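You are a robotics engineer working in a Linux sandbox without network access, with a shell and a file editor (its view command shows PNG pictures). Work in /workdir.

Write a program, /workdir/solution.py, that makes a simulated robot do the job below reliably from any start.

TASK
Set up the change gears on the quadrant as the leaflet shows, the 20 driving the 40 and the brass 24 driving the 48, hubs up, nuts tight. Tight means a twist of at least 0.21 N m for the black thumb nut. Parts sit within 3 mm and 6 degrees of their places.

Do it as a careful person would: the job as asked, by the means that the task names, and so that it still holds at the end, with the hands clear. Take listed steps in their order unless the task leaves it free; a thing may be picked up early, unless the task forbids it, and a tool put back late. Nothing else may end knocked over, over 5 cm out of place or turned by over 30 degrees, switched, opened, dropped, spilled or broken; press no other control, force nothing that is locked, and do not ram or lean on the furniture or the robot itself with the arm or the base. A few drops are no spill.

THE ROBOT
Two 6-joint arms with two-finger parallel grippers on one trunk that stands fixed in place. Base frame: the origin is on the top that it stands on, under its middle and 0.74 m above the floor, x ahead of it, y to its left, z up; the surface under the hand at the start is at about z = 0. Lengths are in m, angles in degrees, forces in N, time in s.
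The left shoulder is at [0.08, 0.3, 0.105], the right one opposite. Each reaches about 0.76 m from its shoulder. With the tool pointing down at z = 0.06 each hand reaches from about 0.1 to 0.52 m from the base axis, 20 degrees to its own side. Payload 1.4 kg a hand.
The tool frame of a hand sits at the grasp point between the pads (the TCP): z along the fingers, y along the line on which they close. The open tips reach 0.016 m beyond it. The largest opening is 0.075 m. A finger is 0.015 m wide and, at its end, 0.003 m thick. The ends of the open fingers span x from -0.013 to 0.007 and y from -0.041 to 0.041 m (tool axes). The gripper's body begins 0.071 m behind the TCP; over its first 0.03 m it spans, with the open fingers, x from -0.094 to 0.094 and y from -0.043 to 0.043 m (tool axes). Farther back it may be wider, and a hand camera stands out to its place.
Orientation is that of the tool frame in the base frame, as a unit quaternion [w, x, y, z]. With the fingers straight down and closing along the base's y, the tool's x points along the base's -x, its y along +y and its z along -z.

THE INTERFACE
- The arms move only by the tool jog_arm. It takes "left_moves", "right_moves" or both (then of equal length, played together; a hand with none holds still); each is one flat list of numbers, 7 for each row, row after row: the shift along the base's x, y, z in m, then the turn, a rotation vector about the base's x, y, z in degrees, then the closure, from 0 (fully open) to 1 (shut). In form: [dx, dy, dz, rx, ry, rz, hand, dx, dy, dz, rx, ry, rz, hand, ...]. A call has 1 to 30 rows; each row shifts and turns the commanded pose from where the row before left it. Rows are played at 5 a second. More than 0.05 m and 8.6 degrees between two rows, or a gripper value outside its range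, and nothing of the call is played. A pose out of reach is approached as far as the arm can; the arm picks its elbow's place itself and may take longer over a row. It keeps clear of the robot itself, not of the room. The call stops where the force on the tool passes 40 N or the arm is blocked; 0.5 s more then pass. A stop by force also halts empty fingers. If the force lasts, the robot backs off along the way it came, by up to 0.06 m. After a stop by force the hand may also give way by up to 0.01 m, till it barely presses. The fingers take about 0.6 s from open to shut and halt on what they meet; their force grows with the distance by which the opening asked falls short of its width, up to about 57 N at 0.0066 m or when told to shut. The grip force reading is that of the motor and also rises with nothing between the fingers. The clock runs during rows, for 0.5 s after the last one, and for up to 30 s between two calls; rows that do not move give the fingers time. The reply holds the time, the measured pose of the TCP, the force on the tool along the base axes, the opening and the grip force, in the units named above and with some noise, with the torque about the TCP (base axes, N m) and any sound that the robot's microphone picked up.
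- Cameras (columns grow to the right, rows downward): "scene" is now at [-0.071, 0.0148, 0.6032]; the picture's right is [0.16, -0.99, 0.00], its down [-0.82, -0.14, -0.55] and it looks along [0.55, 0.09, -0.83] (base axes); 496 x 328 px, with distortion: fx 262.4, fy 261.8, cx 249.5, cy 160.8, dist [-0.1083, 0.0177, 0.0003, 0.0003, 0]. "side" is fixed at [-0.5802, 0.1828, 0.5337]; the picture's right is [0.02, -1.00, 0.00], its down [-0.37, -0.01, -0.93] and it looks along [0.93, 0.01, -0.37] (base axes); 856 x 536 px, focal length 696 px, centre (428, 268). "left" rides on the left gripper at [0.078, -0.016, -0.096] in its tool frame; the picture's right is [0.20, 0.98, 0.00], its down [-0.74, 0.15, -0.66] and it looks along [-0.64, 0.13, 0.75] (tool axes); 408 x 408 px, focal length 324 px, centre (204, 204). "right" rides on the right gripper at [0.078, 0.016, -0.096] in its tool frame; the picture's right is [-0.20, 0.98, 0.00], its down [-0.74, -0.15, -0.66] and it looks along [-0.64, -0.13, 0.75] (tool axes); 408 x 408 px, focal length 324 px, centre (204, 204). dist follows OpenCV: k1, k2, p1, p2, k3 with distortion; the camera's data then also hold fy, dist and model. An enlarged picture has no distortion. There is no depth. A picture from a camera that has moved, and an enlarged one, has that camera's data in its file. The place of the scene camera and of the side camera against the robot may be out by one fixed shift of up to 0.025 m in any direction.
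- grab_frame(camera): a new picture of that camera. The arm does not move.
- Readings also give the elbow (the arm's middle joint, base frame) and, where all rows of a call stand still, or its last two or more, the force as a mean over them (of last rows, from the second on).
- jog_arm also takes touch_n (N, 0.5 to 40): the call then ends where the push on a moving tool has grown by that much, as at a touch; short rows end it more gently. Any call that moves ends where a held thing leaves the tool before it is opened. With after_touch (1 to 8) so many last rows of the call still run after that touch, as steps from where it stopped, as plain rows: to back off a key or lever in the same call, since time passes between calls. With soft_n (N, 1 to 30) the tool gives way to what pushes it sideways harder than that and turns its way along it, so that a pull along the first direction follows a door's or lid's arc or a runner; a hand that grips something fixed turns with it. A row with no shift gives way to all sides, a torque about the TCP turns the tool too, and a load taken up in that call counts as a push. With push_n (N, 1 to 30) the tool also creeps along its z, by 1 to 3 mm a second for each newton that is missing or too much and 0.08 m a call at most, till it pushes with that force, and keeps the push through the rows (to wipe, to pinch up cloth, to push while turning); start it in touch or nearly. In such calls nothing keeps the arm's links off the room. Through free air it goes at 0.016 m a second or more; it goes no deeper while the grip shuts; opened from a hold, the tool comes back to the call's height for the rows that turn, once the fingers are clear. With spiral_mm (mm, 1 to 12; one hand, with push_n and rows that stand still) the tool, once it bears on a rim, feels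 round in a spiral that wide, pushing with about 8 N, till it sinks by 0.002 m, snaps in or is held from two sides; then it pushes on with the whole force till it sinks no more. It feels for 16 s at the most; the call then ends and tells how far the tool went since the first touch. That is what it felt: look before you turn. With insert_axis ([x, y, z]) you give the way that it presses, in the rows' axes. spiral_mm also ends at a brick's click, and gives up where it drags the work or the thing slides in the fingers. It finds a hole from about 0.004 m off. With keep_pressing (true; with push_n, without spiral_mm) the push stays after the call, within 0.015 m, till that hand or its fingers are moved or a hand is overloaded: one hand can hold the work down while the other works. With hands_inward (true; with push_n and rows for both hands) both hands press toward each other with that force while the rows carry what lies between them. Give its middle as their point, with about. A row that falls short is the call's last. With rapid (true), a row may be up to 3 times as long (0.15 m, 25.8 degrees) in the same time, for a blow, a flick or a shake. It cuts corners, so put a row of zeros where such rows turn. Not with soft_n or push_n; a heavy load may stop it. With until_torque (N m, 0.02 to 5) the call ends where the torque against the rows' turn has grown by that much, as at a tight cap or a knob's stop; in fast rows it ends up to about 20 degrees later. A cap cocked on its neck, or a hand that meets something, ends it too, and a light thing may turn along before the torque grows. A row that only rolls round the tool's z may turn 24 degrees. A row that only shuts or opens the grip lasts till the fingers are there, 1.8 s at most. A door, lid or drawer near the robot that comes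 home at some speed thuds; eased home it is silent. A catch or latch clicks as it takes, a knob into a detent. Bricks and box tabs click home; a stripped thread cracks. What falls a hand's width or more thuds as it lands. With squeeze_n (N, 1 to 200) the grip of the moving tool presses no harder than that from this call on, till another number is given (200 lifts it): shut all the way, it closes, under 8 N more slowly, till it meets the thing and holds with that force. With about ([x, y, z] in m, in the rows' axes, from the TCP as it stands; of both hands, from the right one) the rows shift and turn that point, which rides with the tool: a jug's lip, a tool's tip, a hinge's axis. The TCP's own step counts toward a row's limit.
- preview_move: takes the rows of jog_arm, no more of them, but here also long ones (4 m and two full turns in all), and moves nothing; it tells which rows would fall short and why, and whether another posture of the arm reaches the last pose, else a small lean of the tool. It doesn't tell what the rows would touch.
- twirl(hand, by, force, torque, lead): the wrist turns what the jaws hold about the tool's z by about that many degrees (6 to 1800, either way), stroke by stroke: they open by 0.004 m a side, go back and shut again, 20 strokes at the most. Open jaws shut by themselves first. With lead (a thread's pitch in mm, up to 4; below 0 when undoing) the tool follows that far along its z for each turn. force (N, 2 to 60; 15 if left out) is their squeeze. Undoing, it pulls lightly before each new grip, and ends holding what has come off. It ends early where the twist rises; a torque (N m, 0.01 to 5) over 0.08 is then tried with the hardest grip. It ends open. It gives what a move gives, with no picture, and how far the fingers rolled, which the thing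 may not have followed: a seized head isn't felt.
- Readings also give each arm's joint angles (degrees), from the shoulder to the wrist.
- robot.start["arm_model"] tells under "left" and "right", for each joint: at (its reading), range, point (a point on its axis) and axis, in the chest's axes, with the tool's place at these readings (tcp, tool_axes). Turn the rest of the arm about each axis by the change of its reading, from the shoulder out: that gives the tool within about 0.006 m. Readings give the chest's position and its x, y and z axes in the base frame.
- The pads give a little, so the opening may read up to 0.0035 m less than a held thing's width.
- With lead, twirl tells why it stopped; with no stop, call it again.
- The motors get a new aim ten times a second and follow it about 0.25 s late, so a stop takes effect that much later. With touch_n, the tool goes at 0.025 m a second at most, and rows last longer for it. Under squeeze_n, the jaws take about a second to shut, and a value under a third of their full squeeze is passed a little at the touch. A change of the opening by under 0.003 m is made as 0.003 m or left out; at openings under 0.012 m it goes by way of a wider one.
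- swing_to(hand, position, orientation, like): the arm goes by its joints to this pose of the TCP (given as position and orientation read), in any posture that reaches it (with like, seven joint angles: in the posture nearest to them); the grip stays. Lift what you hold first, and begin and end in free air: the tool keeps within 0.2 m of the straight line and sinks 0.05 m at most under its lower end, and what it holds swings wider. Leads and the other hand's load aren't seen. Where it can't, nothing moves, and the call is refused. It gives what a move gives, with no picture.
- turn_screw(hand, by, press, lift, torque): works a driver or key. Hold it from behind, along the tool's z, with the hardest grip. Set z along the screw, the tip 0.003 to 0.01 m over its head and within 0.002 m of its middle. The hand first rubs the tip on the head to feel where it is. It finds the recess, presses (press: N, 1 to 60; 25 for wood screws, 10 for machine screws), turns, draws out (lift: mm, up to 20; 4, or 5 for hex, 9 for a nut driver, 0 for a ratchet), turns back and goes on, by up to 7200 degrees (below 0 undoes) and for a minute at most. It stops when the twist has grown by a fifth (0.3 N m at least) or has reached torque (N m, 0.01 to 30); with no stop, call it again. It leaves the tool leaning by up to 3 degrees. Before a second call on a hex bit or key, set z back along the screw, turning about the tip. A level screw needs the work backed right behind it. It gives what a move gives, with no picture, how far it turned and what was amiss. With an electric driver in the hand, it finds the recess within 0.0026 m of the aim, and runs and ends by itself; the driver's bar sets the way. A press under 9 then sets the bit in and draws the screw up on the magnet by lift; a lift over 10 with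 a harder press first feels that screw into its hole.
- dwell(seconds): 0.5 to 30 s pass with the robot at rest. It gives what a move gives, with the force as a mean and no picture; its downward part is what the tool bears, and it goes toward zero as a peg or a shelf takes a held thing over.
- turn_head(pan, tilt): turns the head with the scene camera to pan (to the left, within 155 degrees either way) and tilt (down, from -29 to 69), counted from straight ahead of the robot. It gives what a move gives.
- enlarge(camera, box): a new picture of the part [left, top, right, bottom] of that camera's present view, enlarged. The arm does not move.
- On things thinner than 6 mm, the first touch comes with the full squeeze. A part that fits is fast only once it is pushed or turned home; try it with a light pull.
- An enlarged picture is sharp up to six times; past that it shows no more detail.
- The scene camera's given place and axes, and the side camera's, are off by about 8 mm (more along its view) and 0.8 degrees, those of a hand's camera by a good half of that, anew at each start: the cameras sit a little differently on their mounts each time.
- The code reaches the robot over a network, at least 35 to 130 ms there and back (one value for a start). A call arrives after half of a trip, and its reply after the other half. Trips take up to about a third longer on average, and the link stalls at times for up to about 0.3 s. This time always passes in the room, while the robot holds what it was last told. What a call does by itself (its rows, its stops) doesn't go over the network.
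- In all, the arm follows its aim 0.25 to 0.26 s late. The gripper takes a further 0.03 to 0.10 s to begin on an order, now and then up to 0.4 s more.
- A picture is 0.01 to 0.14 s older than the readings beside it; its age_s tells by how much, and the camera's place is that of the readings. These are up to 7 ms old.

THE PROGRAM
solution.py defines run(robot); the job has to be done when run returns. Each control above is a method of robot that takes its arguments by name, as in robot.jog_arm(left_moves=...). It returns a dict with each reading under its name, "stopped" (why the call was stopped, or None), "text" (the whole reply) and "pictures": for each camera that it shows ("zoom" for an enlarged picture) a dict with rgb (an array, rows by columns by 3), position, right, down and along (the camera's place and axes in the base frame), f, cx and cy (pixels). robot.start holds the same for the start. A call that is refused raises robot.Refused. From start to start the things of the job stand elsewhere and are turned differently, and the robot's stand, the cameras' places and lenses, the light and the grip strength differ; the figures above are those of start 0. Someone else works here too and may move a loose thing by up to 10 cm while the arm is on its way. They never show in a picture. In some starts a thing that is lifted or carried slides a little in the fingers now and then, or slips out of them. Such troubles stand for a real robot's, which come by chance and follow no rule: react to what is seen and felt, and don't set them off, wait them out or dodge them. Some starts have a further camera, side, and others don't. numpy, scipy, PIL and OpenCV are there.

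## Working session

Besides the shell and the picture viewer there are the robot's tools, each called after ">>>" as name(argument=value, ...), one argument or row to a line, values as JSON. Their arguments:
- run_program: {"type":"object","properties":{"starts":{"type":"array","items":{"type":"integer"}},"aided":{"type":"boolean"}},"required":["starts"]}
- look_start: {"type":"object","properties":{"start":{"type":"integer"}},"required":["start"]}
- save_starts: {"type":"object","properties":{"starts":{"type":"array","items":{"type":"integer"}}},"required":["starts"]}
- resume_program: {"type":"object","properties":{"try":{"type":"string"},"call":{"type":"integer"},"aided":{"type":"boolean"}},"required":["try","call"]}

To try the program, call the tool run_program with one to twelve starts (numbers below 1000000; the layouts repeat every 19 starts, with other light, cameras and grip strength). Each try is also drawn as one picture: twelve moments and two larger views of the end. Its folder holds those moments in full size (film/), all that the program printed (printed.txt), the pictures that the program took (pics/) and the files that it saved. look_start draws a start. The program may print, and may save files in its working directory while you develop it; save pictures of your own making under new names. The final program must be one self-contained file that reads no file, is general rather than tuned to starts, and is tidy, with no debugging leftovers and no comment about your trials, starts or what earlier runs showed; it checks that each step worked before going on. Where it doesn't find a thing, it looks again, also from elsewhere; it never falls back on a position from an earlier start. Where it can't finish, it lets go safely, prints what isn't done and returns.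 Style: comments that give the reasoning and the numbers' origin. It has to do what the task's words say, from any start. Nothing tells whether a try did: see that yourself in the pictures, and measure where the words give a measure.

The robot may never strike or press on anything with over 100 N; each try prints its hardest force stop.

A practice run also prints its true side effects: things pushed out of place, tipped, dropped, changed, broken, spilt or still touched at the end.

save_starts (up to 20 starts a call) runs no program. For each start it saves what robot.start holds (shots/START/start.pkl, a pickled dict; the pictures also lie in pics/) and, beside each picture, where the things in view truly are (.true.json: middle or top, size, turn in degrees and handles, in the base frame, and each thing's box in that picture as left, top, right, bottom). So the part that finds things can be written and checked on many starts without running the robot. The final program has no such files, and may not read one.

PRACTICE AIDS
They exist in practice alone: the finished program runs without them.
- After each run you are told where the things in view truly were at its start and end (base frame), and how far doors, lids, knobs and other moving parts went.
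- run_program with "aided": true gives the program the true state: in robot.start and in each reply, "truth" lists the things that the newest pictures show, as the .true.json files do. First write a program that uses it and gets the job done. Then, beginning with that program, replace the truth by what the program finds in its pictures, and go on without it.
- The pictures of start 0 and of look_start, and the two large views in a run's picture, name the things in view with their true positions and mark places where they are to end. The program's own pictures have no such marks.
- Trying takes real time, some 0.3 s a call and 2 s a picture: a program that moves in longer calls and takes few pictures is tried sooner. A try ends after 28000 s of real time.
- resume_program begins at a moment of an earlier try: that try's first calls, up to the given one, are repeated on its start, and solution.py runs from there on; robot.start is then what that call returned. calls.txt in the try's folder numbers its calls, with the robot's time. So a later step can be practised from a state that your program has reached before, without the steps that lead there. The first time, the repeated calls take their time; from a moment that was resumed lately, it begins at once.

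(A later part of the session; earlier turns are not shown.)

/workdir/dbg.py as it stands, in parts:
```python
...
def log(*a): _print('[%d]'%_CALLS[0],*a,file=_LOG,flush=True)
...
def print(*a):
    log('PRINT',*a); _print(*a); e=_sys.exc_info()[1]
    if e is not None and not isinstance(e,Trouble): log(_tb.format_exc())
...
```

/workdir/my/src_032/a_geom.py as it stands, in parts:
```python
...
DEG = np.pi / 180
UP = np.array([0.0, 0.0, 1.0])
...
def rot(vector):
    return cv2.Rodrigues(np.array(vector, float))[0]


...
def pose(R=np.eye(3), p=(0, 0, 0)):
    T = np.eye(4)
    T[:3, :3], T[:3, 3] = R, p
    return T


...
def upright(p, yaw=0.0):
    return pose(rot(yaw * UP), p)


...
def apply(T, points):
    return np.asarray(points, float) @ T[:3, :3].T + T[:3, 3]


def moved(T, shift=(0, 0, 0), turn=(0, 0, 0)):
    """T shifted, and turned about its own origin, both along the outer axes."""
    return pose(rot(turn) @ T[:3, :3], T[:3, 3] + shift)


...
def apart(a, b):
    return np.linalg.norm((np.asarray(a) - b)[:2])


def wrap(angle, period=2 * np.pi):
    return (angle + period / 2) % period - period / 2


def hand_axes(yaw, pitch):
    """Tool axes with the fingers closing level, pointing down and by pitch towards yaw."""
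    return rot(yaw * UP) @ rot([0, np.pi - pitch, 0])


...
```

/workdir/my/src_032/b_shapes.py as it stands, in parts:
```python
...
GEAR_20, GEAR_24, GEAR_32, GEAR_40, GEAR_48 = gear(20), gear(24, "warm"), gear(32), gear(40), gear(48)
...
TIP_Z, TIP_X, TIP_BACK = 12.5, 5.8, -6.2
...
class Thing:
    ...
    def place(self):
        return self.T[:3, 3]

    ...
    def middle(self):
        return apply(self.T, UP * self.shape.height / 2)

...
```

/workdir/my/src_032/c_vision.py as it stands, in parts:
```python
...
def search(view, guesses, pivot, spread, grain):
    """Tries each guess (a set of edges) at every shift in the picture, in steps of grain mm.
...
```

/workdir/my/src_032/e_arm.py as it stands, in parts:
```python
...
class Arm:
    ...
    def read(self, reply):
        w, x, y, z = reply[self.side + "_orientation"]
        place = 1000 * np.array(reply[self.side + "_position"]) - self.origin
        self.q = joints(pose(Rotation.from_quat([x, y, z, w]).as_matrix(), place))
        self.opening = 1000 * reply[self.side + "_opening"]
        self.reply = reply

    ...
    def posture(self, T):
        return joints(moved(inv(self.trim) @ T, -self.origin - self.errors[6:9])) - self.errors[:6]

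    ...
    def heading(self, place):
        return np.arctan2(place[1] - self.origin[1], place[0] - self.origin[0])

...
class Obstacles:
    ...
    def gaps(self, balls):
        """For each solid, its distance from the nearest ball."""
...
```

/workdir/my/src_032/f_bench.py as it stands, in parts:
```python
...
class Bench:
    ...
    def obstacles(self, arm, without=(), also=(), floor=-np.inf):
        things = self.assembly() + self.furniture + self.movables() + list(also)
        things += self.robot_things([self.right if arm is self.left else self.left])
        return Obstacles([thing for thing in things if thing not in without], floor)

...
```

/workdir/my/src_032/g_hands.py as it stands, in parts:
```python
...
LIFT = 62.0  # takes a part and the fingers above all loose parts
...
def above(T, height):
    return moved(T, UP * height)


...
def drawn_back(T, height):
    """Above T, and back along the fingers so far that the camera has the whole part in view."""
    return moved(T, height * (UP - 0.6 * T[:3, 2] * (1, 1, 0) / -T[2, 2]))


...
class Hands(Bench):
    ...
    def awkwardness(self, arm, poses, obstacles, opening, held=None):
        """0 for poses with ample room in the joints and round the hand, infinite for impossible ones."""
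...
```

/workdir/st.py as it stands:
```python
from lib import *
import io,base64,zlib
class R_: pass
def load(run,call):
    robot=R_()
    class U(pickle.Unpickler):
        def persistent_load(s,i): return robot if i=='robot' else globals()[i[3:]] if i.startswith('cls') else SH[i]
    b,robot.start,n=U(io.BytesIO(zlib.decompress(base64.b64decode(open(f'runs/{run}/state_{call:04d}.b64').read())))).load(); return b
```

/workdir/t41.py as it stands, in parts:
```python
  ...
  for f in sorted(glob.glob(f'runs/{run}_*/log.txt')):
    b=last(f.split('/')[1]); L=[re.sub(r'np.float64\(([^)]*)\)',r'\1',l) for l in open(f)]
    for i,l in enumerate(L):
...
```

```bash
cd /workdir; grep -n -A16 "can't multiply" runs/032_start281/log.txt | cut -c1-160 | head -30; n=$(grep -n "===== 40" runs/032_start303/log.txt | head -1 | cut -d: -f1); tail -n +$n runs/032_start303/log.txt | sed 's/np.float64//g' | grep -v "  v[0-9]* \(plate\|bush\|fingers\)\|take_stock\|free_hand ->" | cut -c1-200 | head -110
```

```text
196:[447] PRINT Trouble: can't multiply sequence by non-int of type 'numpy.bool'
197-[447] Traceback (most recent call last):
198-  File "solution.py", line 2292, in insist
199-    return action(*arguments)
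200-  File "solution.py", line 2447, in step
201-    log('=====',shape.name,stud,'t',s.left.reply.get('time_s')); checkpoint(s); _step(s,shape,stud,level)
202-                                                                                ~~~~~^^^^^^^^^^^^^^^^^^^^
203-  File "solution.py", line 2233, in step
204-    self.fetch(shape, stud)
205-    ~~~~~~~~~~^^^^^^^^^^^^^
206-  File "solution.py", line 1957, in fetch
207-    arm, direct = self.pick(part, stud)
208-                  ~~~~~~~~~^^^^^^^^^^^^
209-  File "solution.py", line 1909, in pick
210-    self.approach(arm, part, drawn_back(T, LIFT))
211-    ~~~~~~~~~~~~~^^^^^^^^^^^^^^^^^^^^^^^^^^^^^^^^
212-  File "solution.py", line 1641, in approach
--
227:TypeError: can't multiply sequence by non-int of type 'numpy.bool'
228-
229-[447] free_hand ('left', [528.1, 594.6, 91.2], None, 44.699999999999996)
230-[448] free_hand -> left
231-[469] take_stock -> [('was', 136.0, 71.0), ('was', 161.0, 113.0), ('was', 110.0, 30.0), ('48-', 293.0, -19.0), ('nut', 249.0, 77.0), ('nut', 437.0, 117.0), 
232-[469] survey -> ((12, 57), [])
233-[469] ===== 40-tooth gear B t 821.3
234-[471] PREVIEW 51 15 every row is in reach
235-[475]   v76 plate share 0.45 [0.3, -1.2, 0.9, -0.4, -0.1, -0.6] sd [0.1, 0.4, 0.4, 0.1, 0.1, 0.1] rng 0.0 0.5s
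236-[476]   v77 bush share 0.54 [0.0, -0.3, 0.2, -0.2, -0.1, 0.0] sd [0.1, 0.5, 0.5, 0.1, 0.0, 1.1] rng 1.0 0.2s
237-[476]   v78 bush share 0.55 [0.0, -0.3, 0.2, -0.1, -0.1, 0.0] sd [0.1, 0.3, 0.3, 0.1, 0.0, 1.1] rng 0.9 0.1s
238-[476]   key 89.2 best 89 0.60 rival 0.30 az -15
[322] ===== 40-tooth gear B t 588.3
[327]   key 169.7 best 170 0.68 rival 0.33 az 11
[327] inspect -> ('B', -0.1, [(169.7)])
[327] plan -> ('40-tooth gear', [523.4, 401.1, 0.0], 0, False, 'left', 'direct', True, 'q', [15.0, 47.0, 61.0, 56.0, 3.0, 2.0], 'pitch', 16, 'lean', 16)
[333]   v76 40-tooth share 0.68 [-2.7, -1.2, 3.4, 0.8, -0.0, 2.6] sd [0.5, 0.2, 0.8, 0.1, 0.1, 0.0] rng -0.4 0.3s
[333]   key 65.6 best 66 0.53 rival 0.14 az -137
[333] examine -> ('trim', [4.4, -2.8, -3.3])
[333] plan -> ('40-tooth gear', [523.4, 401.1, 0.0], 66, True, 'left', 'direct', True, 'q', [16.0, 48.0, 57.0, 64.0, 15.0, 52.0], 'pitch', 16, 'lean', 16)
[339]   v77 40-tooth share 0.62 [-0.4, 0.1, -0.6, 0.6, -0.1, -0.1] sd [0.5, 0.3, 0.8, 0.1, 0.1, 0.0] rng 0.0 0.6s
[339]   key 65.5 best 66 0.57 rival 0.23 az -85
[339] examine -> ('trim', [4.2, -2.2, -3.4])
[339] plan -> ('40-tooth gear', [523.4, 401.1, 0.0], 66, True, 'left', 'direct', True, 'q', [16.0, 48.0, 57.0, 64.0, 15.0, 52.0], 'pitch', 16, 'lean', 16)
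[350]   v78 40-tooth share 0.65 [-1.1, 0.0, 0.1, -0.5, 0.1, 0.2] sd [0.3, 0.1, 0.5, 0.1, 0.1, 0.0] rng 0.2 0.2s
[350] take -> ('opening', 30.6, 'held', [3.8, 0.0, 26.0], 'tilt', (16.0))
[350] mount ('40-tooth gear', 'B')
[357]   v79 40-tooth share 0.27 [-0.2, 0.0, 1.1, -0.2, -0.6, -1.1] sd [0.3, 0.1, 0.5, 0.1, 0.1, 0.1] rng 0.4 0.3s
[357]   v80 40-tooth share 0.14 [-2.7, -2.3, -1.9, 0.0, 5.7, 0.0] sd [0.4, 0.1, 0.6, 0.1, 0.1, 0.1] rng -0.0 0.1s
[362]   v82 40-tooth share 0.21 [0.8, -0.5, 0.6, 0.5, 0.9, -0.9] sd [0.3, 0.1, 0.5, 0.1, 0.1, 0.1] rng -0.1 0.8s
[362]   v83 40-tooth share 0.13 [-2.5, 1.6, -2.6, 0.3, 9.2, 0.1] sd [0.4, 0.1, 0.6, 0.2, 0.1, 0.1] rng 0.0 0.3s
[362] take_aim TROUBLE the 40-tooth gear is not seen in the hand
[362] mount TROUBLE the 40-tooth gear is not seen in the hand
[362] PRINT Trouble: the 40-tooth gear is not seen in the hand
[362] free_hand ('left', [317.4, 176.7, 132.5], '40-tooth gear', 30.4)
[366] STOPPED jog_arm stopped in row 17 (left hand): the held thing left the tool; the commanded pose is now the measured one
[366] put_down TROUBLE the left arm stopped in row 17 (left hand): the held thing left the tool; the commanded pose is now the measured one
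[366] free_hand TROUBLE the left arm stopped in row 17 (left hand): the held thing left the tool; the commanded pose is now the measured one
[366] PRINT Trouble: the left arm stopped in row 17 (left hand): the held thing left the tool; the commanded pose is now the measured one
[366] free_hand ('left', [340.2, 216.0, 154.9], '40-tooth gear', 0.0)
[367] NOGRIP 30.599999999999998 0.0 at [340.2, 216.0, 154.9]
[390] survey -> ((12, 57), [])
[390] ===== 40-tooth gear B t 697.7
[397]   key 169.7 best 170 0.68 rival 0.33 az 10
[397] inspect -> ('B', -0.1, [(169.7)])
[397] plan -> ('40-tooth gear', [285.4, 263.1, 0.0], 0, False, 'left', 'direct', False, 'q', [-4.0, -2.0, 128.0, 45.0, 3.0, 5.0], 'pitch', 8, 'lean', 8)
[402]   v88 40-tooth share 0.15 [-3.9, -5.2, 4.1, 0.3, -1.4, 3.6] sd [0.5, 0.1, 0.9, 0.2, 0.2, 0.1] rng -0.3 0.5s
[402]   v89 40-tooth share 0.38 [-8.1, -4.7, 9.9, 0.2, -0.2, 3.7] sd [0.5, 0.0, 0.8, 0.1, 0.1, 0.0] rng -0.2 0.8s
[402]   v90 40-tooth share 0.09 [-1.1, -2.2, -0.3, -11.9, -7.1, 1.6] sd [0.5, 0.1, 0.7, 0.2, 0.3, 0.1] rng -0.0 0.4s
[402]   v91 40-tooth share 0.38 [4.4, 1.8, -24.7, 0.2, -0.2, -5.3] sd [0.5, 0.0, 0.8, 0.1, 0.1, 0.0] rng 0.3 0.8s
[402]   v92 40-tooth share 0.08 [-4.8, 0.2, 8.0, 6.8, -11.1, -0.3] sd [0.4, 0.1, 0.5, 0.3, 0.3, 0.1] rng -0.2 0.8s
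[402]   v93 40-tooth share 0.64 [4.4, 1.8, -33.9, 0.2, -0.2, 3.7] sd [0.4, 0.0, 0.6, 0.1, 0.1, 0.0] rng 0.3 0.9s
[402]   v94 40-tooth share 0.16 [1.3, 0.4, -0.3, -3.5, 7.1, 8.1] sd [0.4, 0.1, 0.7, 0.3, 0.3, 0.2] rng 0.0 0.4s
[402]   v95 40-tooth share 0.17 [4.2, 0.1, -5.9, 0.2, 2.6, -0.2] sd [0.4, 0.1, 0.7, 0.4, 0.4, 0.2] rng 0.1 1.0s
[402]   v96 40-tooth share 0.14 [0.4, -0.9, 0.2, -3.1, 5.4, 1.7] sd [0.4, 0.1, 0.7, 0.3, 0.4, 0.2] rng 0.0 0.5s
[402]   v97 40-tooth share 0.15 [5.1, -0.3, -8.1, -4.5, 1.9, 0.2] sd [0.4, 0.1, 0.7, 0.4, 0.4, 0.2] rng 0.1 1.9s
[402]   v98 40-tooth share 0.16 [0.8, 0.3, 1.7, -5.3, 3.1, -4.6] sd [0.4, 0.1, 0.6, 0.3, 0.2, 0.1] rng -0.0 0.5s
[402]   v99 40-tooth share 0.15 [3.9, -0.2, -10.9, -1.0, -1.8, 1.7] sd [0.4, 0.1, 0.7, 0.3, 0.4, 0.2] rng 0.1 1.1s
[402]   v100 40-tooth share 0.14 [0.5, 0.2, -0.4, 0.6, 5.0, -5.7] sd [0.4, 0.0, 0.7, 0.2, 0.2, 0.1] rng 0.0 0.4s
[402]   v101 40-tooth share 0.13 [7.7, 0.1, -12.8, 5.2, -3.6, -2.0] sd [0.5, 0.1, 0.8, 0.3, 0.3, 0.2] rng 0.2 1.6s
[402]   v102 40-tooth share 0.16 [1.3, 0.3, 0.8, 7.9, 4.0, 12.2] sd [0.4, 0.1, 0.6, 0.3, 0.2, 0.1] rng 0.0 0.5s
[402]   v103 40-tooth share 0.19 [4.7, 0.3, -11.4, -0.6, 0.3, 3.2] sd [0.4, 0.0, 0.7, 0.3, 0.3, 0.2] rng 0.1 1.1s
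[402] measure_fallen -> (True, '40-tooth gear', [277.0, 258.0, 10.0], 'tilt', 180, 'bottom', 0.0, True, 'true', [])
[402] examine -> ('trim', [-1.8, 0.4, -1.2])
[402] plan -> None
[402] PRINT Trouble: the 40-tooth gear needs the other hand
[402] free_hand ('left', [277.7, 263.7, 87.6], None, 45.0)
[403] ===== 40-tooth gear B t 754.1
[408]   key 169.7 best 170 0.68 rival 0.32 az 10
[408] inspect -> ('B', -0.1, [(169.7)])
[408] plan -> None
[414]   v107 40-tooth share 0.65 [-1.2, -2.7, -0.2, -0.2, 0.5, 8.9] sd [0.5, 0.3, 0.6, 0.1, 0.1, 0.1] rng 0.0 0.5s
[414]   v108 40-tooth share 0.65 [-1.1, -2.7, -0.3, -0.2, 0.5, -0.1] sd [0.5, 0.3, 0.6, 0.1, 0.1, 0.1] rng 0.0 1.1s
[414]   v109 40-tooth share 0.13 [-5.0, -3.0, -2.9, -6.8, 8.2, -6.2] sd [0.6, 0.3, 0.7, 0.1, 0.1, 0.1] rng 0.0 0.3s
[414]   v110 40-tooth share 0.15 [8.1, -1.5, -28.0, 3.0, -2.3, -3.8] sd [0.6, 0.3, 0.9, 0.2, 0.2, 0.1] rng 0.5 0.7s
[414]   v111 40-tooth share 0.17 [-6.9, 3.0, -10.8, -7.4, 10.5, -4.6] sd [0.5, 0.3, 0.6, 0.1, 0.1, 0.1] rng 0.1 0.4s
[414]   v112 40-tooth share 0.13 [5.3, -4.9, -27.9, 1.9, 2.8, -0.8] sd [0.5, 0.3, 0.7, 0.2, 0.2, 0.1] rng 0.3 0.8s
[414]   v113 40-tooth share 0.15 [0.9, -0.3, 0.9, 0.2, -3.9, -8.3] sd [0.6, 0.3, 0.7, 0.3, 0.4, 0.3] rng 0.0 0.4s
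[414]   v114 40-tooth share 0.19 [3.2, -1.7, -3.7, 1.8, -4.6, -3.5] sd [0.6, 0.3, 0.7, 0.3, 0.3, 0.2] rng 0.1 0.9s
[414]   v115 40-tooth share 0.20 [0.7, 0.5, -0.4, -0.1, 11.2, 4.9] sd [0.5, 0.3, 0.7, 0.2, 0.2, 0.1] rng 0.0 0.5s
[414]   v116 40-tooth share 0.17 [-1.8, 1.8, 3.8, -4.7, -1.4, 5.6] sd [0.5, 0.3, 0.7, 0.2, 0.2, 0.1] rng -0.0 0.9s
[414]   v117 40-tooth share 0.16 [1.4, 0.4, 1.3, -1.8, 13.3, -8.7] sd [0.5, 0.3, 0.7, 0.3, 0.3, 0.2] rng -0.0 0.4s
[414]   v118 40-tooth share 0.16 [6.3, -3.0, -8.0, -5.2, 2.5, 4.2] sd [0.6, 0.3, 0.7, 0.3, 0.3, 0.2] rng 0.1 0.9s
[414]   v119 40-tooth share 0.65 [-1.2, 0.1, -2.1, 8.5, 8.0, -0.4] sd [0.5, 0.3, 0.6, 0.1, 0.1, 0.1] rng 0.0 0.4s
[414]   v120 40-tooth share 0.21 [2.7, -2.0, -6.3, 3.1, 3.4, 0.7] sd [0.6, 0.3, 0.7, 0.2, 0.2, 0.1] rng 0.1 0.9s
[414]   v121 40-tooth share 0.14 [-1.4, -0.2, -1.2, 11.0, 1.7, -0.9] sd [0.5, 0.3, 0.7, 0.2, 0.2, 0.1] rng 0.0 0.4s
[414]   v122 40-tooth share 0.16 [-0.1, -1.1, -1.9, 3.9, 2.8, -0.4] sd [0.6, 0.3, 0.7, 0.2, 0.2, 0.1] rng 0.0 0.9s
[414] measure_fallen -> (True, '40-tooth gear', [276.0, 256.0, 10.0], 'tilt', 180, 'bottom', 0.0, True, 'true', [])
[414] examine -> ('trim', [-1.9, 0.7, -0.2])
[421] press_down -> ('depth 16.0 left -0.8', [268.4, 254.1, 37.9], [0.1, -1.3, 0.8])
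[430] drag TROUBLE the left arm fell short of its way
[430] PRINT Trouble: the left arm fell short of its way
[430] free_hand ('left', [213.2, 244.0, 31.3], None, 0.0)
[433] ===== 40-tooth gear B t 880.2
[435] PREVIEW 50 20 left hand would fall short: row 2, 3, 4, 5, 6 (row 2: the arm would meet the robot's body; short by 0.005 m and 3.0 degrees; another posture of the arm reaches the last pose)
[436] PREVIEW 51 21 every row is in reach
[442]   key 169.7 best 170 0.70 rival 0.35 az 14
[442] inspect -> ('B', -0.1, [(169.7)])
[442] plan -> None
[442] drag TROUBLE neither hand can get at the 40-tooth gear
[442] PRINT Trouble: neither hand can get at the 40-tooth gear
[442] free_hand ('left', [255.1, 209.5, 109.0], None, 74.80000000000001)
[465] survey -> ((12, 57), [])
[465] ===== 40-tooth gear B t 929.6
[472]   key 169.7 best 170 0.68 rival 0.32 az 10
[472] inspect -> ('B', -0.1, [(169.7)])
[472] plan -> ('40-tooth gear', [253.6, 251.1, 0.0], 0, False, 'left', 'direct', False, 'q', [-7.0, -9.0, 134.0, 45.0, 2.0, -3.0], 'pitch', 8, 'lean', 8)
[477]   v130 40-tooth share 0.11 [0.3, -4.0, 0.7, 0.0, -2.7, -3.1] sd [0.5, 0.1, 0.9, 0.2, 0.2, 0.1] rng -0.0 0.5s
[477]   v131 40-tooth share 0.37 [-6.5, -4.1, 9.7, 0.4, -0.0, -3.8] sd [0.5, 0.0, 0.8, 0.1, 0.1, 0.0] rng -0.2 0.9s
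[477]   v132 40-tooth share 0.12 [-0.0, -1.8, 1.2, 3.1, -5.1, -1.6] sd [0.5, 0.1, 0.9, 0.2, 0.2, 0.1] rng -0.1 0.3s
[477]   v133 40-tooth share 0.37 [-5.6, -0.6, 9.7, 0.4, -0.0, 5.2] sd [0.5, 0.0, 0.8, 0.1, 0.1, 0.0] rng -0.2 0.7s
[477]   v134 40-tooth share 0.51 [-5.2, -0.7, -0.0, 0.4, -0.1, -3.8] sd [0.4, 0.0, 0.7, 0.1, 0.1, 0.0] rng -0.1 0.4s
[477]   v135 40-tooth share 0.62 [-5.6, -0.7, 0.5, 0.4, -0.1, -3.8] sd [0.4, 0.0, 0.7, 0.1, 0.1, 0.0] rng -0.0 0.8s
[477]   v136 40-tooth share 0.51 [-1.6, -0.1, 4.0, 0.5, -0.1, -3.8] sd [0.4, 0.0, 0.7, 0.1, 0.1, 0.0] rng -0.2 0.4s
[477]   v137 40-tooth share 0.62 [-2.1, -0.1, 4.6, 0.4, -0.1, 5.2] sd [0.4, 0.0, 0.6, 0.1, 0.1, 0.0] rng -0.0 0.9s
[477]   v138 40-tooth share 0.16 [1.8, 0.9, 1.8, -8.4, 9.0, 5.4] sd [0.4, 0.0, 0.6, 0.3, 0.2, 0.1] rng -0.0 0.4s
[477]   v139 40-tooth share 0.17 [4.2, 0.6, -9.0, -0.8, -0.7, 2.4] sd [0.4, 0.1, 0.7, 0.3, 0.3, 0.1] rng 0.1 0.8s
[477]   v140 40-tooth share 0.18 [0.2, -0.3, -0.0, 6.4, -11.5, -3.8] sd [0.4, 0.0, 0.6, 0.2, 0.2, 0.1] rng 0.0 0.4s
[477]   v141 40-tooth share 0.14 [0.6, 0.6, -3.0, 2.7, -4.1, -2.0] sd [0.4, 0.0, 0.6, 0.2, 0.2, 0.1] rng 0.0 0.8s
[477]   v142 40-tooth share 0.17 [0.8, 0.4, 0.5, -13.1, -4.6, -2.2] sd [0.4, 0.0, 0.7, 0.2, 0.2, 0.1] rng -0.0 0.4s
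[477]   v143 40-tooth share 0.15 [-1.2, 0.2, 4.1, -4.2, -3.8, -2.6] sd [0.4, 0.0, 0.6, 0.2, 0.2, 0.1] rng -0.0 0.8s
[477]   v144 40-tooth share 0.22 [0.1, 0.3, 0.2, 12.6, 8.3, -4.3] sd [0.4, 0.0, 0.7, 0.2, 0.2, 0.1] rng -0.0 0.7s
```

View /workdir/runs/032_start303/film.png

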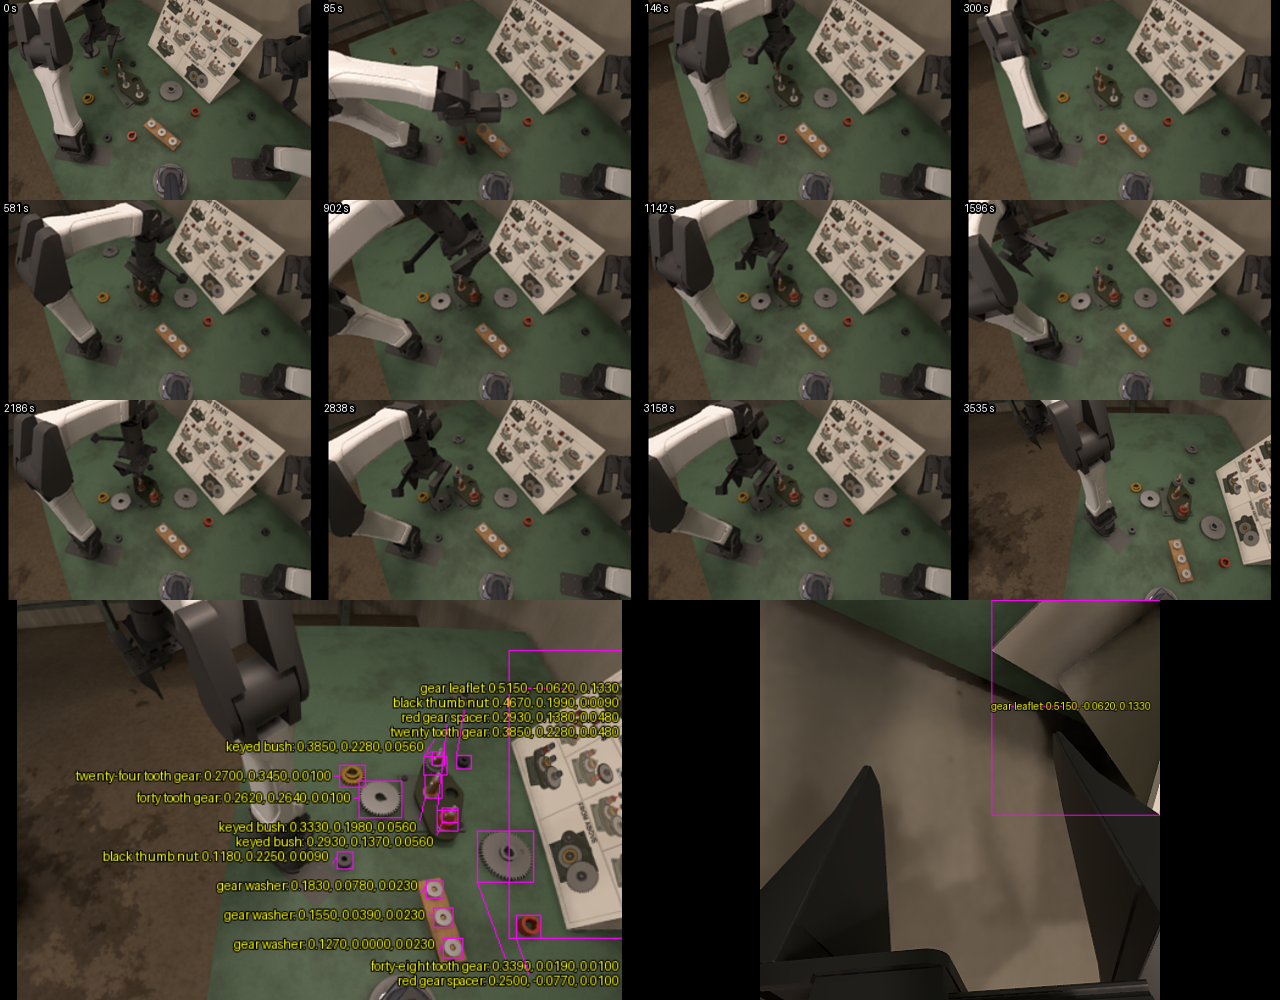

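```bash
cd /workdir; sed -n 212,227p runs/032_start281/log.txt | cut -c1-170; grep -n "\] \* \|\] \*(" src/*.py | grep -v "np\.\(r_\|c_\)" | cut -c1-170; sed -n 1,104p src/b_shapes.py
```

```text
  File "solution.py", line 1641, in approach
    self.examine(arm, part)
    ~~~~~~~~~~~~^^^^^^^^^^^
  File "solution.py", line 2372, in g
    try: r=f(s,*a,**k)
           ~^^^^^^^^^^
  File "solution.py", line 1564, in examine
    self.take_stock(arm.look(), afresh=False)
    ~~~~~~~~~~~~~~~^^^^^^^^^^^^^^^^^^^^^^^^^^
  File "solution.py", line 2374, in g
    if after: log(name,'->',after(s,r,*a,**k))
                            ~~~~~^^^^^^^^^^^^
  File "solution.py", line 2378, in _stock
    _draw(view,s.loose,'stock'); return [(t.shape.name[:3]+'*'*t.fallen,*_r(t.place[:2],0)) for t in s.loose]
                                                           ~~~^~~~~~~~~
TypeError: can't multiply sequence by non-int of type 'numpy.bool'
src/a_geom.py:111:    R = rot(q[0] * UP)
src/a_geom.py:112:    shoulder = R[:, 0] * SHOULDER
src/a_geom.py:114:    elbow = shoulder + R[:, 2] * UPPER_ARM
src/a_geom.py:118:    wrist = pose(R, end + R[:, 2] * WRIST)
src/a_geom.py:119:    R = R @ rot([q[4], 0, 0]) @ rot(q[5] * UP)
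src/b_shapes.py:195:        rows = [self.shape.rings] + [self.shape.underside] * int(z < 0.6 * np.hypot(x, y))
src/b_shapes.py:209:        nearest = -(start[:, :2] * ray[:, :2]).sum(1) / (ray[:, :2] ** 2).sum(1)
src/b_shapes.py:213:            r = [np.hypot(*(start[:, :2] + t[:, None] * ray[:, :2]).T) for t in (a, b, np.clip(nearest, a, b))]
src/c_vision.py:46:        return u, along[:, ::-1] * [1, -1] / (np.linalg.norm(along, axis=1, keepdims=True) + 1e-12)
src/c_vision.py:78:            start = pixels + k * normals[:, ::-1] * [-1, 1]
src/c_vision.py:79:            at = (start[:, None] + normals[:, None] * steps[:, None]).astype(np.float32)
src/c_vision.py:89:            G = [np.linalg.norm(g[..., :3] * np.float32(np.cos(a)) + g[..., 3:] * np.float32(np.sin(a)), axis=2)
src/c_vision.py:161:            seeming = moved(expected, x[:3] + x[6] * sight, x[3:6])
src/c_vision.py:179:        self.seeming = moved(self.T, x[6] * sight)
src/c_vision.py:186:    peaks = g[:, 1:-1] * ((g[:, 1:-1] >= g[:, 2:]) & (g[:, 1:-1] > g[:, :-2]))
src/d_survey.py:11:    f, centre = whole["f"] * zoom, np.array([whole["cx"], whole["cy"]]) * zoom
src/e_arm.py:163:        self.play(np.array([np.interp(length[-1] * t * t * (3 - 2 * t), length, angles) for angles in path.T]).T)
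src/e_arm.py:187:        slack = 2 * SLACK[1] * apart(self.tool()[:3, 3], self.origin)
src/e_arm.py:213:        self.play([self.q] * 3, **options)
src/f_bench.py:40:        shift = self.left.errors[6:9] * (1, 1, 0)
src/f_bench.py:49:        return self.loose + [self.strip] * bool(self.strip)
src/f_bench.py:186:        spot = arm.mount()[:3, 3] * (1, 0.3, 1) + distance * np.array([-np.sin(30 * DEG), 0, np.cos(30 * DEG)])
src/g_hands.py:55:    return moved(T, height * (UP - 0.6 * T[:3, 2] * (1, 1, 0) / -T[2, 2]))
src/g_hands.py:305:            grip = moved(grip, (0, -grip[1, 3], 0), np.cross(grip[:3, 2], grip[:3, 2] * (1, 0, 1)))
src/g_hands.py:402:        for pitch in [*(upright_pitch - tilts)] * (not held.fallen) + [16 * DEG]:
src/g_hands.py:423:            self.loose.append(Thing(UNKNOWN, upright(spot[:3, 3] * (1, 1, 0))))
src/h_job.py:238:            beside = [moved(T, np.cross(T[:3, 1], UP) * x + T[:3, 1] * y)
# ---------------------------------------------------------------------------
# What the things look like. All sizes were measured in enlarged pictures.
# ---------------------------------------------------------------------------

SPACING = 1.5  # between the points that stand for an edge


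def circle(radius, z, x=0.0, y=0.0):
    """Edge points, one row each: the place and the edge's direction."""
    a = np.linspace(0, 2 * np.pi, max(12, round(2 * np.pi * radius / SPACING)), endpoint=False)
    c, s = np.cos(a), np.sin(a)
    return np.c_[x + radius * c, y + radius * s, z + 0 * a, -s, c, 0 * a]


def line(*corners, spacing=SPACING):
    """Edge points along straight lines from corner to corner."""
    rows = []
    for a, b in zip(np.array(corners, float), np.array(corners[1:], float)):
        length = np.linalg.norm(b - a)
        count = max(1, round(length / spacing))
        rows += [np.r_[a + (b - a) * (k + 0.5) / count, (b - a) / length] for k in range(count)]
    return np.array(rows)


def place_edges(T, edges):
    return np.c_[apply(T, edges[:, :3]), edges[:, 3:] @ T[:3, :3].T]


class Shape:
    """A turned part, standing on z = 0.

    rings (radius, z) are its circular edges and walls (radius, from z, to z) its outlines.
    underside are the rings that only show from below or from a low angle.
    tubes (inner radius, outer radius, from z, to z) fill it, and hide what is behind them.
    marks are the edges that depend on how it is turned; the key or keyway is along +x.
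    slabs (pose, half length, half width, radius added all round, from z, to z) fill what is not round.
    """

    def __init__(self, name, rings=(), underside=(), walls=(), tubes=(), marks=(), slabs=(), colour="grey", teeth=0,
                 width=0.0, grip_z=0.0, waist=(0.0, 0.0), squeeze=25):
        self.name, self.walls, self.tubes, self.colour, self.teeth = name, walls, tubes, colour, teeth
        self.rings, self.underside = (np.vstack([np.empty((0, 6))] + [circle(*ring) for ring in group])
                                      for group in (rings, underside))
        self.marks = np.vstack([np.empty((0, 6)), *marks])
        self.solids = [(np.eye(4), 0, 0, *tube[1:]) for tube in tubes] + list(slabs)
        self.radius = max([np.hypot(*solid[1:3]) + solid[3] for solid in self.solids], default=0)
        self.height = max([solid[5] for solid in self.solids], default=0)
        self.hulls = []  # point sets whose convex hulls fill it
        for T, x, y, radius, low, high in self.solids:
            points = np.vstack([circle(max(radius, 1), z)[:, :3] for z in (low, high)])
            self.hulls.append(apply(T, points + np.sign(points) * [x, y, 0]))
        # Where it is gripped: the width there, the height of the finger tips, the force in N.
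        self.width, self.grip_z, self.squeeze = width, grip_z, squeeze
        self.waist = waist  # for a part that has fallen over: the width there, and where along its axis that is


# The keyway's mouth, and the foot of its 1 mm chamfer.
KEYWAY = np.vstack([line((9.6, 4, 20), (13.1, 4, 20), (13.1, -4, 20), (9.6, -4, 20), spacing=0.8),
                    line((9, 3, 19), (12.1, 3, 19), (12.1, -3, 19), (9, -3, 19), spacing=0.8)])
KEY = np.vstack([line((11.9, y, 5), (11.9, y, 37.5), (9.1, y, 40.3)) for y in (-2.27, 2.27)]
                + [line((x, -2.2, z), (x, 2.2, z), spacing=0.7) for x, z in ((11.9, 37.5), (9.1, 40.3))])
TEETH_TOP = 11.0


def tooth_edges(count):
    """The teeth seen on the gear's face. Module 2: the pitch radius in mm is the tooth count."""
    flank = [(count - 2.2, 1.7), (count, 1.25), (count + 1.85, 0.55)]
    corners = flank + [(x, -y) for x, y in flank[::-1]]
    tooth = line(*[(x, y, TEETH_TOP - 0.25) for x, y in corners], spacing=3)
    root = np.array([[count - 2.7, 0, TEETH_TOP - 0.25, 0, 1, 0]])
    pitch = 2 * np.pi / count
    tooth = np.vstack([tooth, place_edges(upright((0, 0, 0), pitch / 2), root)])
    return np.vstack([place_edges(upright((0, 0, 0), k * pitch), tooth) for k in range(count)])


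def gear(count, colour="grey"):
    return Shape(f"{count}-tooth gear",
                 rings=[(15.4, TEETH_TOP), (15.4, 19.55), (14.95, 20), (10.25, 20), (9.25, 19)],
                 underside=[(10.25, 0), (9.25, 1)], walls=[(15.4, 12, 19)],
                 tubes=[(9.25, count + 2, 0, TEETH_TOP - 0.3), (9.25, 15.4, 0, 19), (10.25, 14.95, 19, 20)],
                 marks=[tooth_edges(count)], colour=colour, teeth=count,
                 width=31, grip_z=TEETH_TOP + 1.5, waist=(2 * count + 3.5, 6), squeeze=50 if count > 30 else 35)


GEAR_20, GEAR_24, GEAR_32, GEAR_40, GEAR_48 = gear(20), gear(24, "warm"), gear(32), gear(40), gear(48)
BUSH = Shape("bush", rings=[(13, 0.5), (13, 3.6), (9.05, 4), (9, 43.1), (8.2, 44), (7.2, 44), (6.2, 43)],
             walls=[(9, 6, 42)], tubes=[(6.2, 13, 0, 3.6), (6.2, 9, 0, 43), (7.2, 8.2, 43, 44)],
             underside=[(12.5, 0), (7.2, 0), (6.2, 1)], marks=[KEY], colour="warm", width=18, grip_z=20,
             waist=(18, 28))
SPACER = Shape("spacer", rings=[(16, 0.45), (16, 19.55), (15.55, 20), (10.25, 20), (9.25, 19)],
               walls=[(16, 1, 19)], tubes=[(9.25, 16, 0, 19), (10.25, 15.55, 19, 20)],
               underside=[(15.55, 0), (10.25, 0), (9.25, 1)], marks=[KEYWAY], colour="red", width=32, grip_z=6,
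               waist=(32, 11))
WASHER = Shape("washer", rings=[(14, 0.4), (14, 4.6), (13.6, 5), (4.96, 5), (4.34, 4.4)],
               tubes=[(4.34, 14, 0, 4.4), (4.96, 13.6, 4.4, 5)], underside=[(13.6, 0), (4.96, 0), (4.34, 0.6)],
               width=28, grip_z=0.8, waist=(28, 2.5))
NUT = Shape("nut", rings=[(13.8, 6.8), (13.8, 17.3), (13.2, 18), (5.2, 18), (4.2, 17)],
            underside=[(13.2, 6), (8.25, 6), (8.1, 0), (5.2, 0), (4.2, 1)], walls=[(13.9, 8, 16.5), (8.25, 0.5, 6)],
            tubes=[(4.2, 8.25, 0, 6.8), (4.2, 13.8, 6.8, 17), (5.2, 13.2, 17, 18)],
            width=28, grip_z=6.5, waist=(28, 12))
REVERSIBLE = (SPACER, WASHER)  # the same at both ends
PEG_SEAT = 20.0  # a washer on the peg strip lies this high

# A stud stands on its collar: a 12 mm shaft, then an M8 thread.
```

```bash
cd /workdir; sed -n 104,233p src/b_shapes.py
```

```text
# A stud stands on its collar: a 12 mm shaft, then an M8 thread.
SHOULDER_Z, STUD_TOP = 44.0, 60.6
STUD = Shape("stud", rings=[(15, -0.55), (6.1, 0), (6.1, SHOULDER_Z), (2.9, STUD_TOP)],
             walls=[(6, 2, 42), (3.85, 47, 58)],
             tubes=[(0, 15, -4, -0.6), (0, 6, 0, SHOULDER_Z), (0, 3.85, SHOULDER_Z, 59.5), (0, 2.9, 59.5, STUD_TOP)])

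# The quadrant's frame has its origin on the collar of the middle stud.
COLLAR_Z = 35.0  # above the table
STUDS = {"A": (60.4, 0.0, 0.0), "B": (0.0, 0.0, 0.0), "C": (-64.53, -32.82, 0.0)}
PLATE_Z = -4.1
PLATE_CORNERS = [(60.4, 0, 24), (0, 0, 30), (-64.53, -32.82, 30), (11.55, -42.45, 23.8)]  # x, y, radius


def plate_edges():
    """The outline of the quadrant's plate, which wraps its four round corners, and the hole in it."""
    corners = np.vstack([circle(r, PLATE_Z, x, y) for x, y, r in PLATE_CORNERS])[:, :2]
    hull = cv2.convexHull(corners.astype(np.float32))[:, 0]
    outline = line(*[(x, y, PLATE_Z) for x, y in (*hull, hull[0])])
    return np.vstack([outline[::2], circle(12.7, PLATE_Z, *PLATE_CORNERS[3][:2])])


PLATE = Shape("plate", marks=[plate_edges()],
              slabs=[(upright((x, y, 0)), 0, 0, radius, -16, PLATE_Z) for x, y, radius in PLATE_CORNERS]
              + [(upright((-2, -16.4, 0), 14.7 * DEG), 40, 9, 26, -16, PLATE_Z),
                 (upright((-4.5, 0, 0), 14.7 * DEG), 65, 50, 0, -COLLAR_Z, -26)])  # the last is its foot
STRIP = Shape("peg strip", slabs=[(np.eye(4), 70, 22, 0, 0, PEG_SEAT)], colour="warm")
# The leaflet's frame is at the middle of its lower edge, with x pointing behind it. It rises at 62 degrees;
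# a steeper slab keeps the bulky wrist, whose outline is only known roughly, away from its top.
LEAFLET_WIDTH = 420
LEAFLET = Shape("leaflet", slabs=[(upright((96, 0, 0)), 96, LEAFLET_WIDTH / 2, 0, 0, 5)] + [
    (pose(rot([0, -slope * DEG, 0])) @ upright((150, 0, 0)), 150, LEAFLET_WIDTH / 2, 0, -5, 0) for slope in (62, 66)])

# The robot's own mast, which leans back by 11 degrees, and the foot of an arm.
MAST = Shape("mast", tubes=[(0, 52, 0, 55), (0, 42, 0, 110)],
             slabs=[(pose(rot([0, -11 * DEG, 0]), (0, 0, 90)), 0, 0, 24, 0, 350)])
ARM_FOOT = Shape("arm's foot", tubes=[(0, 55, 0, 150)], slabs=[(np.eye(4), 38, 102, 0, 0, 5)])
WALL = Shape("wall", slabs=[(upright((500, 0, 0)), 500, 2000, 0, 0, 2000)])
UNKNOWN = Shape("unknown thing", tubes=[(0, 50, 0, 44)])
# Hands travel above the tallest loose part, wherever someone may have put it.
LAYER = Shape("loose parts", slabs=[(np.eye(4), 2000, 2000, 0, 0, 44)])

# The fingers in the tool's frame, with y counted from the gripping face.
TIP_Z, TIP_X, TIP_BACK = 12.5, 5.8, -6.2
FINGER_BACK = [(TIP_BACK, 0, TIP_Z), (-10.1, 0, 8.5), (-20.5, 0, -4), (-35.3, 0, -25)]
FINGER_FRONT = [(TIP_X, 0, TIP_Z), (TIP_X, 2.5, TIP_Z), (TIP_X, 4.9, 0), (TIP_X, 7.5, -15)]
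FINGER_ROOT = [(TIP_X, 0, -60), (TIP_X, 25, -60), (-70, 0, -55), (-70, 25, -60)]


def finger(points, side, opening):
    return [(x, side * (y + opening / 2), z) for x, y, z in points]


class Thing:
    """A shape at a pose. Its marks count only when it is known how it is turned."""

    def __init__(self, shape, T, turned=False):
        self.shape, self.T, self.turned = shape, T, turned
        self.surveyed = False  # whether the head measured its place, together with its neighbours'
        self.fallen = False  # whether it may be tilted or lie on something; of a held part, whether its pose is lost
        self.relays = 0  # how often it was moved nearer

    @property
    def place(self):
        return self.T[:3, 3]

    @property
    def middle(self):
        return apply(self.T, UP * self.shape.height / 2)

    @property
    def bottom(self):
        return np.vstack(self.hulls())[:, 2].min()

    @property
    def toppled(self):
        """Whether it has to be gripped from the side. A large gear is taken by its hub even when it leans far."""
        return self.T[2, 2] < np.cos((75 if self.shape.radius > 30 else 40) * DEG)

    @property
    def width(self):
        return self.shape.waist[0] if self.toppled else self.shape.width

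    def solids(self):
        """Its solids in the world. A fallen part counts as the upright cylinder round it."""
        if not self.fallen:
            return [(self.T @ T, *size) for T, *size in self.shape.solids]
        points = np.vstack(self.hulls()) - self.middle
        return [(upright(self.middle), 0, 0, np.hypot(*points.T[:2]).max(), points[:, 2].min(), points[:, 2].max())]

    def edges(self, eye):
        x, y, z = apply(inv(self.T), eye)
        rows = [self.shape.rings] + [self.shape.underside] * int(z < 0.6 * np.hypot(x, y))
        if self.turned:  # teeth show on whichever face is towards the eye
            rows.append(self.shape.marks * (1, 1, z > 0 or not self.shape.teeth, 1, 1, 1))
        for radius, low, high in self.shape.walls:
            for side in (-1, 1):
                a = np.arctan2(y, x) + side * np.arccos(min(1, radius / np.hypot(x, y)))
                rows.append(line(*[(radius * np.cos(a), radius * np.sin(a), z) for z in (low, high)]))
        return place_edges(self.T, np.vstack(rows))

    def hides(self, points, eye):
        """Whether the ray from each point to the eye runs through one of the tubes."""
        start = apply(inv(self.T), points)
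        ray = apply(inv(self.T), eye) - start
        ray[np.abs(ray) < 1e-9] = 1e-9
        nearest = -(start[:, :2] * ray[:, :2]).sum(1) / (ray[:, :2] ** 2).sum(1)
        hidden = np.zeros(len(points), bool)
        for inner, outer, low, high in self.shape.tubes:
            a, b = np.sort(np.clip([(z - start[:, 2]) / ray[:, 2] for z in (low + 0.05, high - 0.05)], 0, 1), 0)
            r = [np.hypot(*(start[:, :2] + t[:, None] * ray[:, :2]).T) for t in (a, b, np.clip(nearest, a, b))]
            hidden |= (b > a) & (r[2] < outer - 0.05) & (np.maximum(r[0], r[1]) > inner + 0.05)
        return hidden

    def hulls(self):
        return [apply(self.T, points) for points in self.shape.hulls]


def resting(shape, turn):
    """The pose of a part that is turned so, with its middle over the origin and its lowest point on the table."""
    thing = Thing(shape, pose(rot(turn)))
    return moved(thing.T, -np.r_[thing.middle[:2], thing.bottom])


def visible_edges(things, eye, others=()):
    edges = np.vstack([thing.edges(eye) for thing in things])
    for thing in (*things, *others):
        edges = edges[~thing.hides(edges[:, :3], eye)]
    return edges
```

```bash
cd /workdir; sed -i "s/'\*'\*t.fallen/'*'*int(t.fallen)/" dbg.py; ls runs/032_start303/state_* | xargs -n1 basename | tr '\n' ' '; cat > t43.py <<'EOF'
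from st import *
import random
RIM_OPENING=30.
def rim_pose(part,yaw,pitch,side):
    R=hand_axes(yaw,pitch)@rot(side*90*DEG*UP)
    tip=part.middle*(1,1,0)+apply(upright((0,0,3),yaw),(6*np.tan(pitch)-part.shape.radius,0,0))
    return pose(R,tip+R@(0,np.sign(R[2,1])*RIM_OPENING/2,-TIP_Z))
def options(b,arm,p):
    ob=b.obstacles(arm,[p]); out=[]
    for pitch,yaw,side in itertools.product(np.radians([60,52,45]),np.arange(0,360,10)*DEG,(-1,1)):
        T=rim_pose(p,yaw,pitch,side); back=-20*np.array([np.cos(yaw),np.sin(yaw),0])
        c=b.awkwardness(arm,[T,moved(T,back),moved(T,back+30*UP),drawn_back(T,LIFT),above(T,LIFT)],ob,RIM_OPENING)
        if c<np.inf: out.append((round(c,1),round(pitch/DEG),round(wrap(yaw-arm.heading(p.place))/DEG),side,np.round(arm.posture(T)/DEG).astype(int).tolist()))
    return sorted(out)
if __name__=='__main__':
    b=load('032_start303',403); p=[t for t in b.loose if t.shape is GEAR_40][0]
    print(p.middle.round(),[(t.shape.name[:3],*t.place[:2].round()) for t in b.loose if apart(t.place,p.place)<200])
    for arm in (b.left,b.right): o=options(b,arm,p); print(len(o),o[:6])
    random.seed(1)
    for run in ('032_start266','032_start270','032_start281','032_start275'):
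      L=open(f'runs/{run}/log.txt').read(); import re
      for name,shape in (('40',GEAR_40),('48',GEAR_48)):
        b=load(run,int(re.search(r'\[(\d+)\] ===== %s-'%name,L)[1])); p=[t for t in b.loose if t.shape is shape][0]; home=p.place.copy(); res=[]
        while len(res)<8:
            c=home+(b.quadrant[:3,3]-home)*random.random()+[random.gauss(0,50),random.gauss(0,50),0]
            p.T=upright((c[0],c[1],20))@pose(rot([np.pi,0,0])); p.fallen=True
            if b.obstacles(b.left,[p]).gaps(np.array([[*c[:2],0,shape.radius]])).min()<0: continue
            o=options(b,b.left,p); res.append('%d/%s'%(len(o),max([x[1] for x in o],default='-')))
        print(run,name,res,flush=True)
EOF
time python3 t43.py
```

```text
state_0047.b64 state_0102.b64 state_0147.b64 state_0203.b64 state_0261.b64 state_0322.b64 state_0390.b64 state_0403.b64 state_0433.b64 state_0465.b64 state_0478.b64 state_0506.b64 state_0519.b64 state_0824.b64 state_1129.b64 state_1436.b64 [277. 258.  10.] [('nut', np.float64(456.0), np.float64(180.0)), ('24-', np.float64(259.0), np.float64(330.0)), ('nut', np.float64(105.0), np.float64(210.0)), ('40-', np.float64(277.0), np.float64(258.0))]
2 [(np.float64(2.0), 45, -9, -1, [37, -37, 166, 21, 38, -43]), (np.float64(3.5), 45, -19, -1, [39, -24, 159, 24, 43, -29])]
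3 [(np.float64(3.8), 45, -29, -1, [81, 54, 63, 26, 28, -58]), (np.float64(4.3), 60, -29, -1, [83, 50, 82, -4, 36, -65]), (np.float64(5.2), 52, -29, -1, [82, 51, 73, 12, 32, -61])]
032_start266 40 ['23/60', '37/60', '35/60', '43/60', '23/60', '39/60', '44/60', '43/60']
032_start266 48 ['9/52', '0/-', '6/52', '4/52', '8/52', '4/45', '7/52', '0/-']
032_start270 40 ['17/60', '15/60', '26/60', '24/60', '26/60', '24/60', '23/60', '6/60']
032_start270 48 ['26/60', '25/60', '21/60', '20/60', '14/52', '34/60', '23/60', '25/60']
032_start281 40 ['57/60', '56/60', '55/60', '43/60', '45/60', '52/60', '44/60', '58/60']
032_start281 48 ['26/60', '21/60', '10/60', '2/45', '35/60', '25/60', '15/60', '20/60']
032_start275 40 ['39/60', '10/60', '22/60', '16/60', '13/60', '16/60', '10/52', '14/60']
032_start275 48 ['12/52', '19/60', '6/52', '18/60', '17/60', '19/60', '17/60', '17/60']
real	0m17.301s
user	0m17.326s
sys	0m0.088s
```

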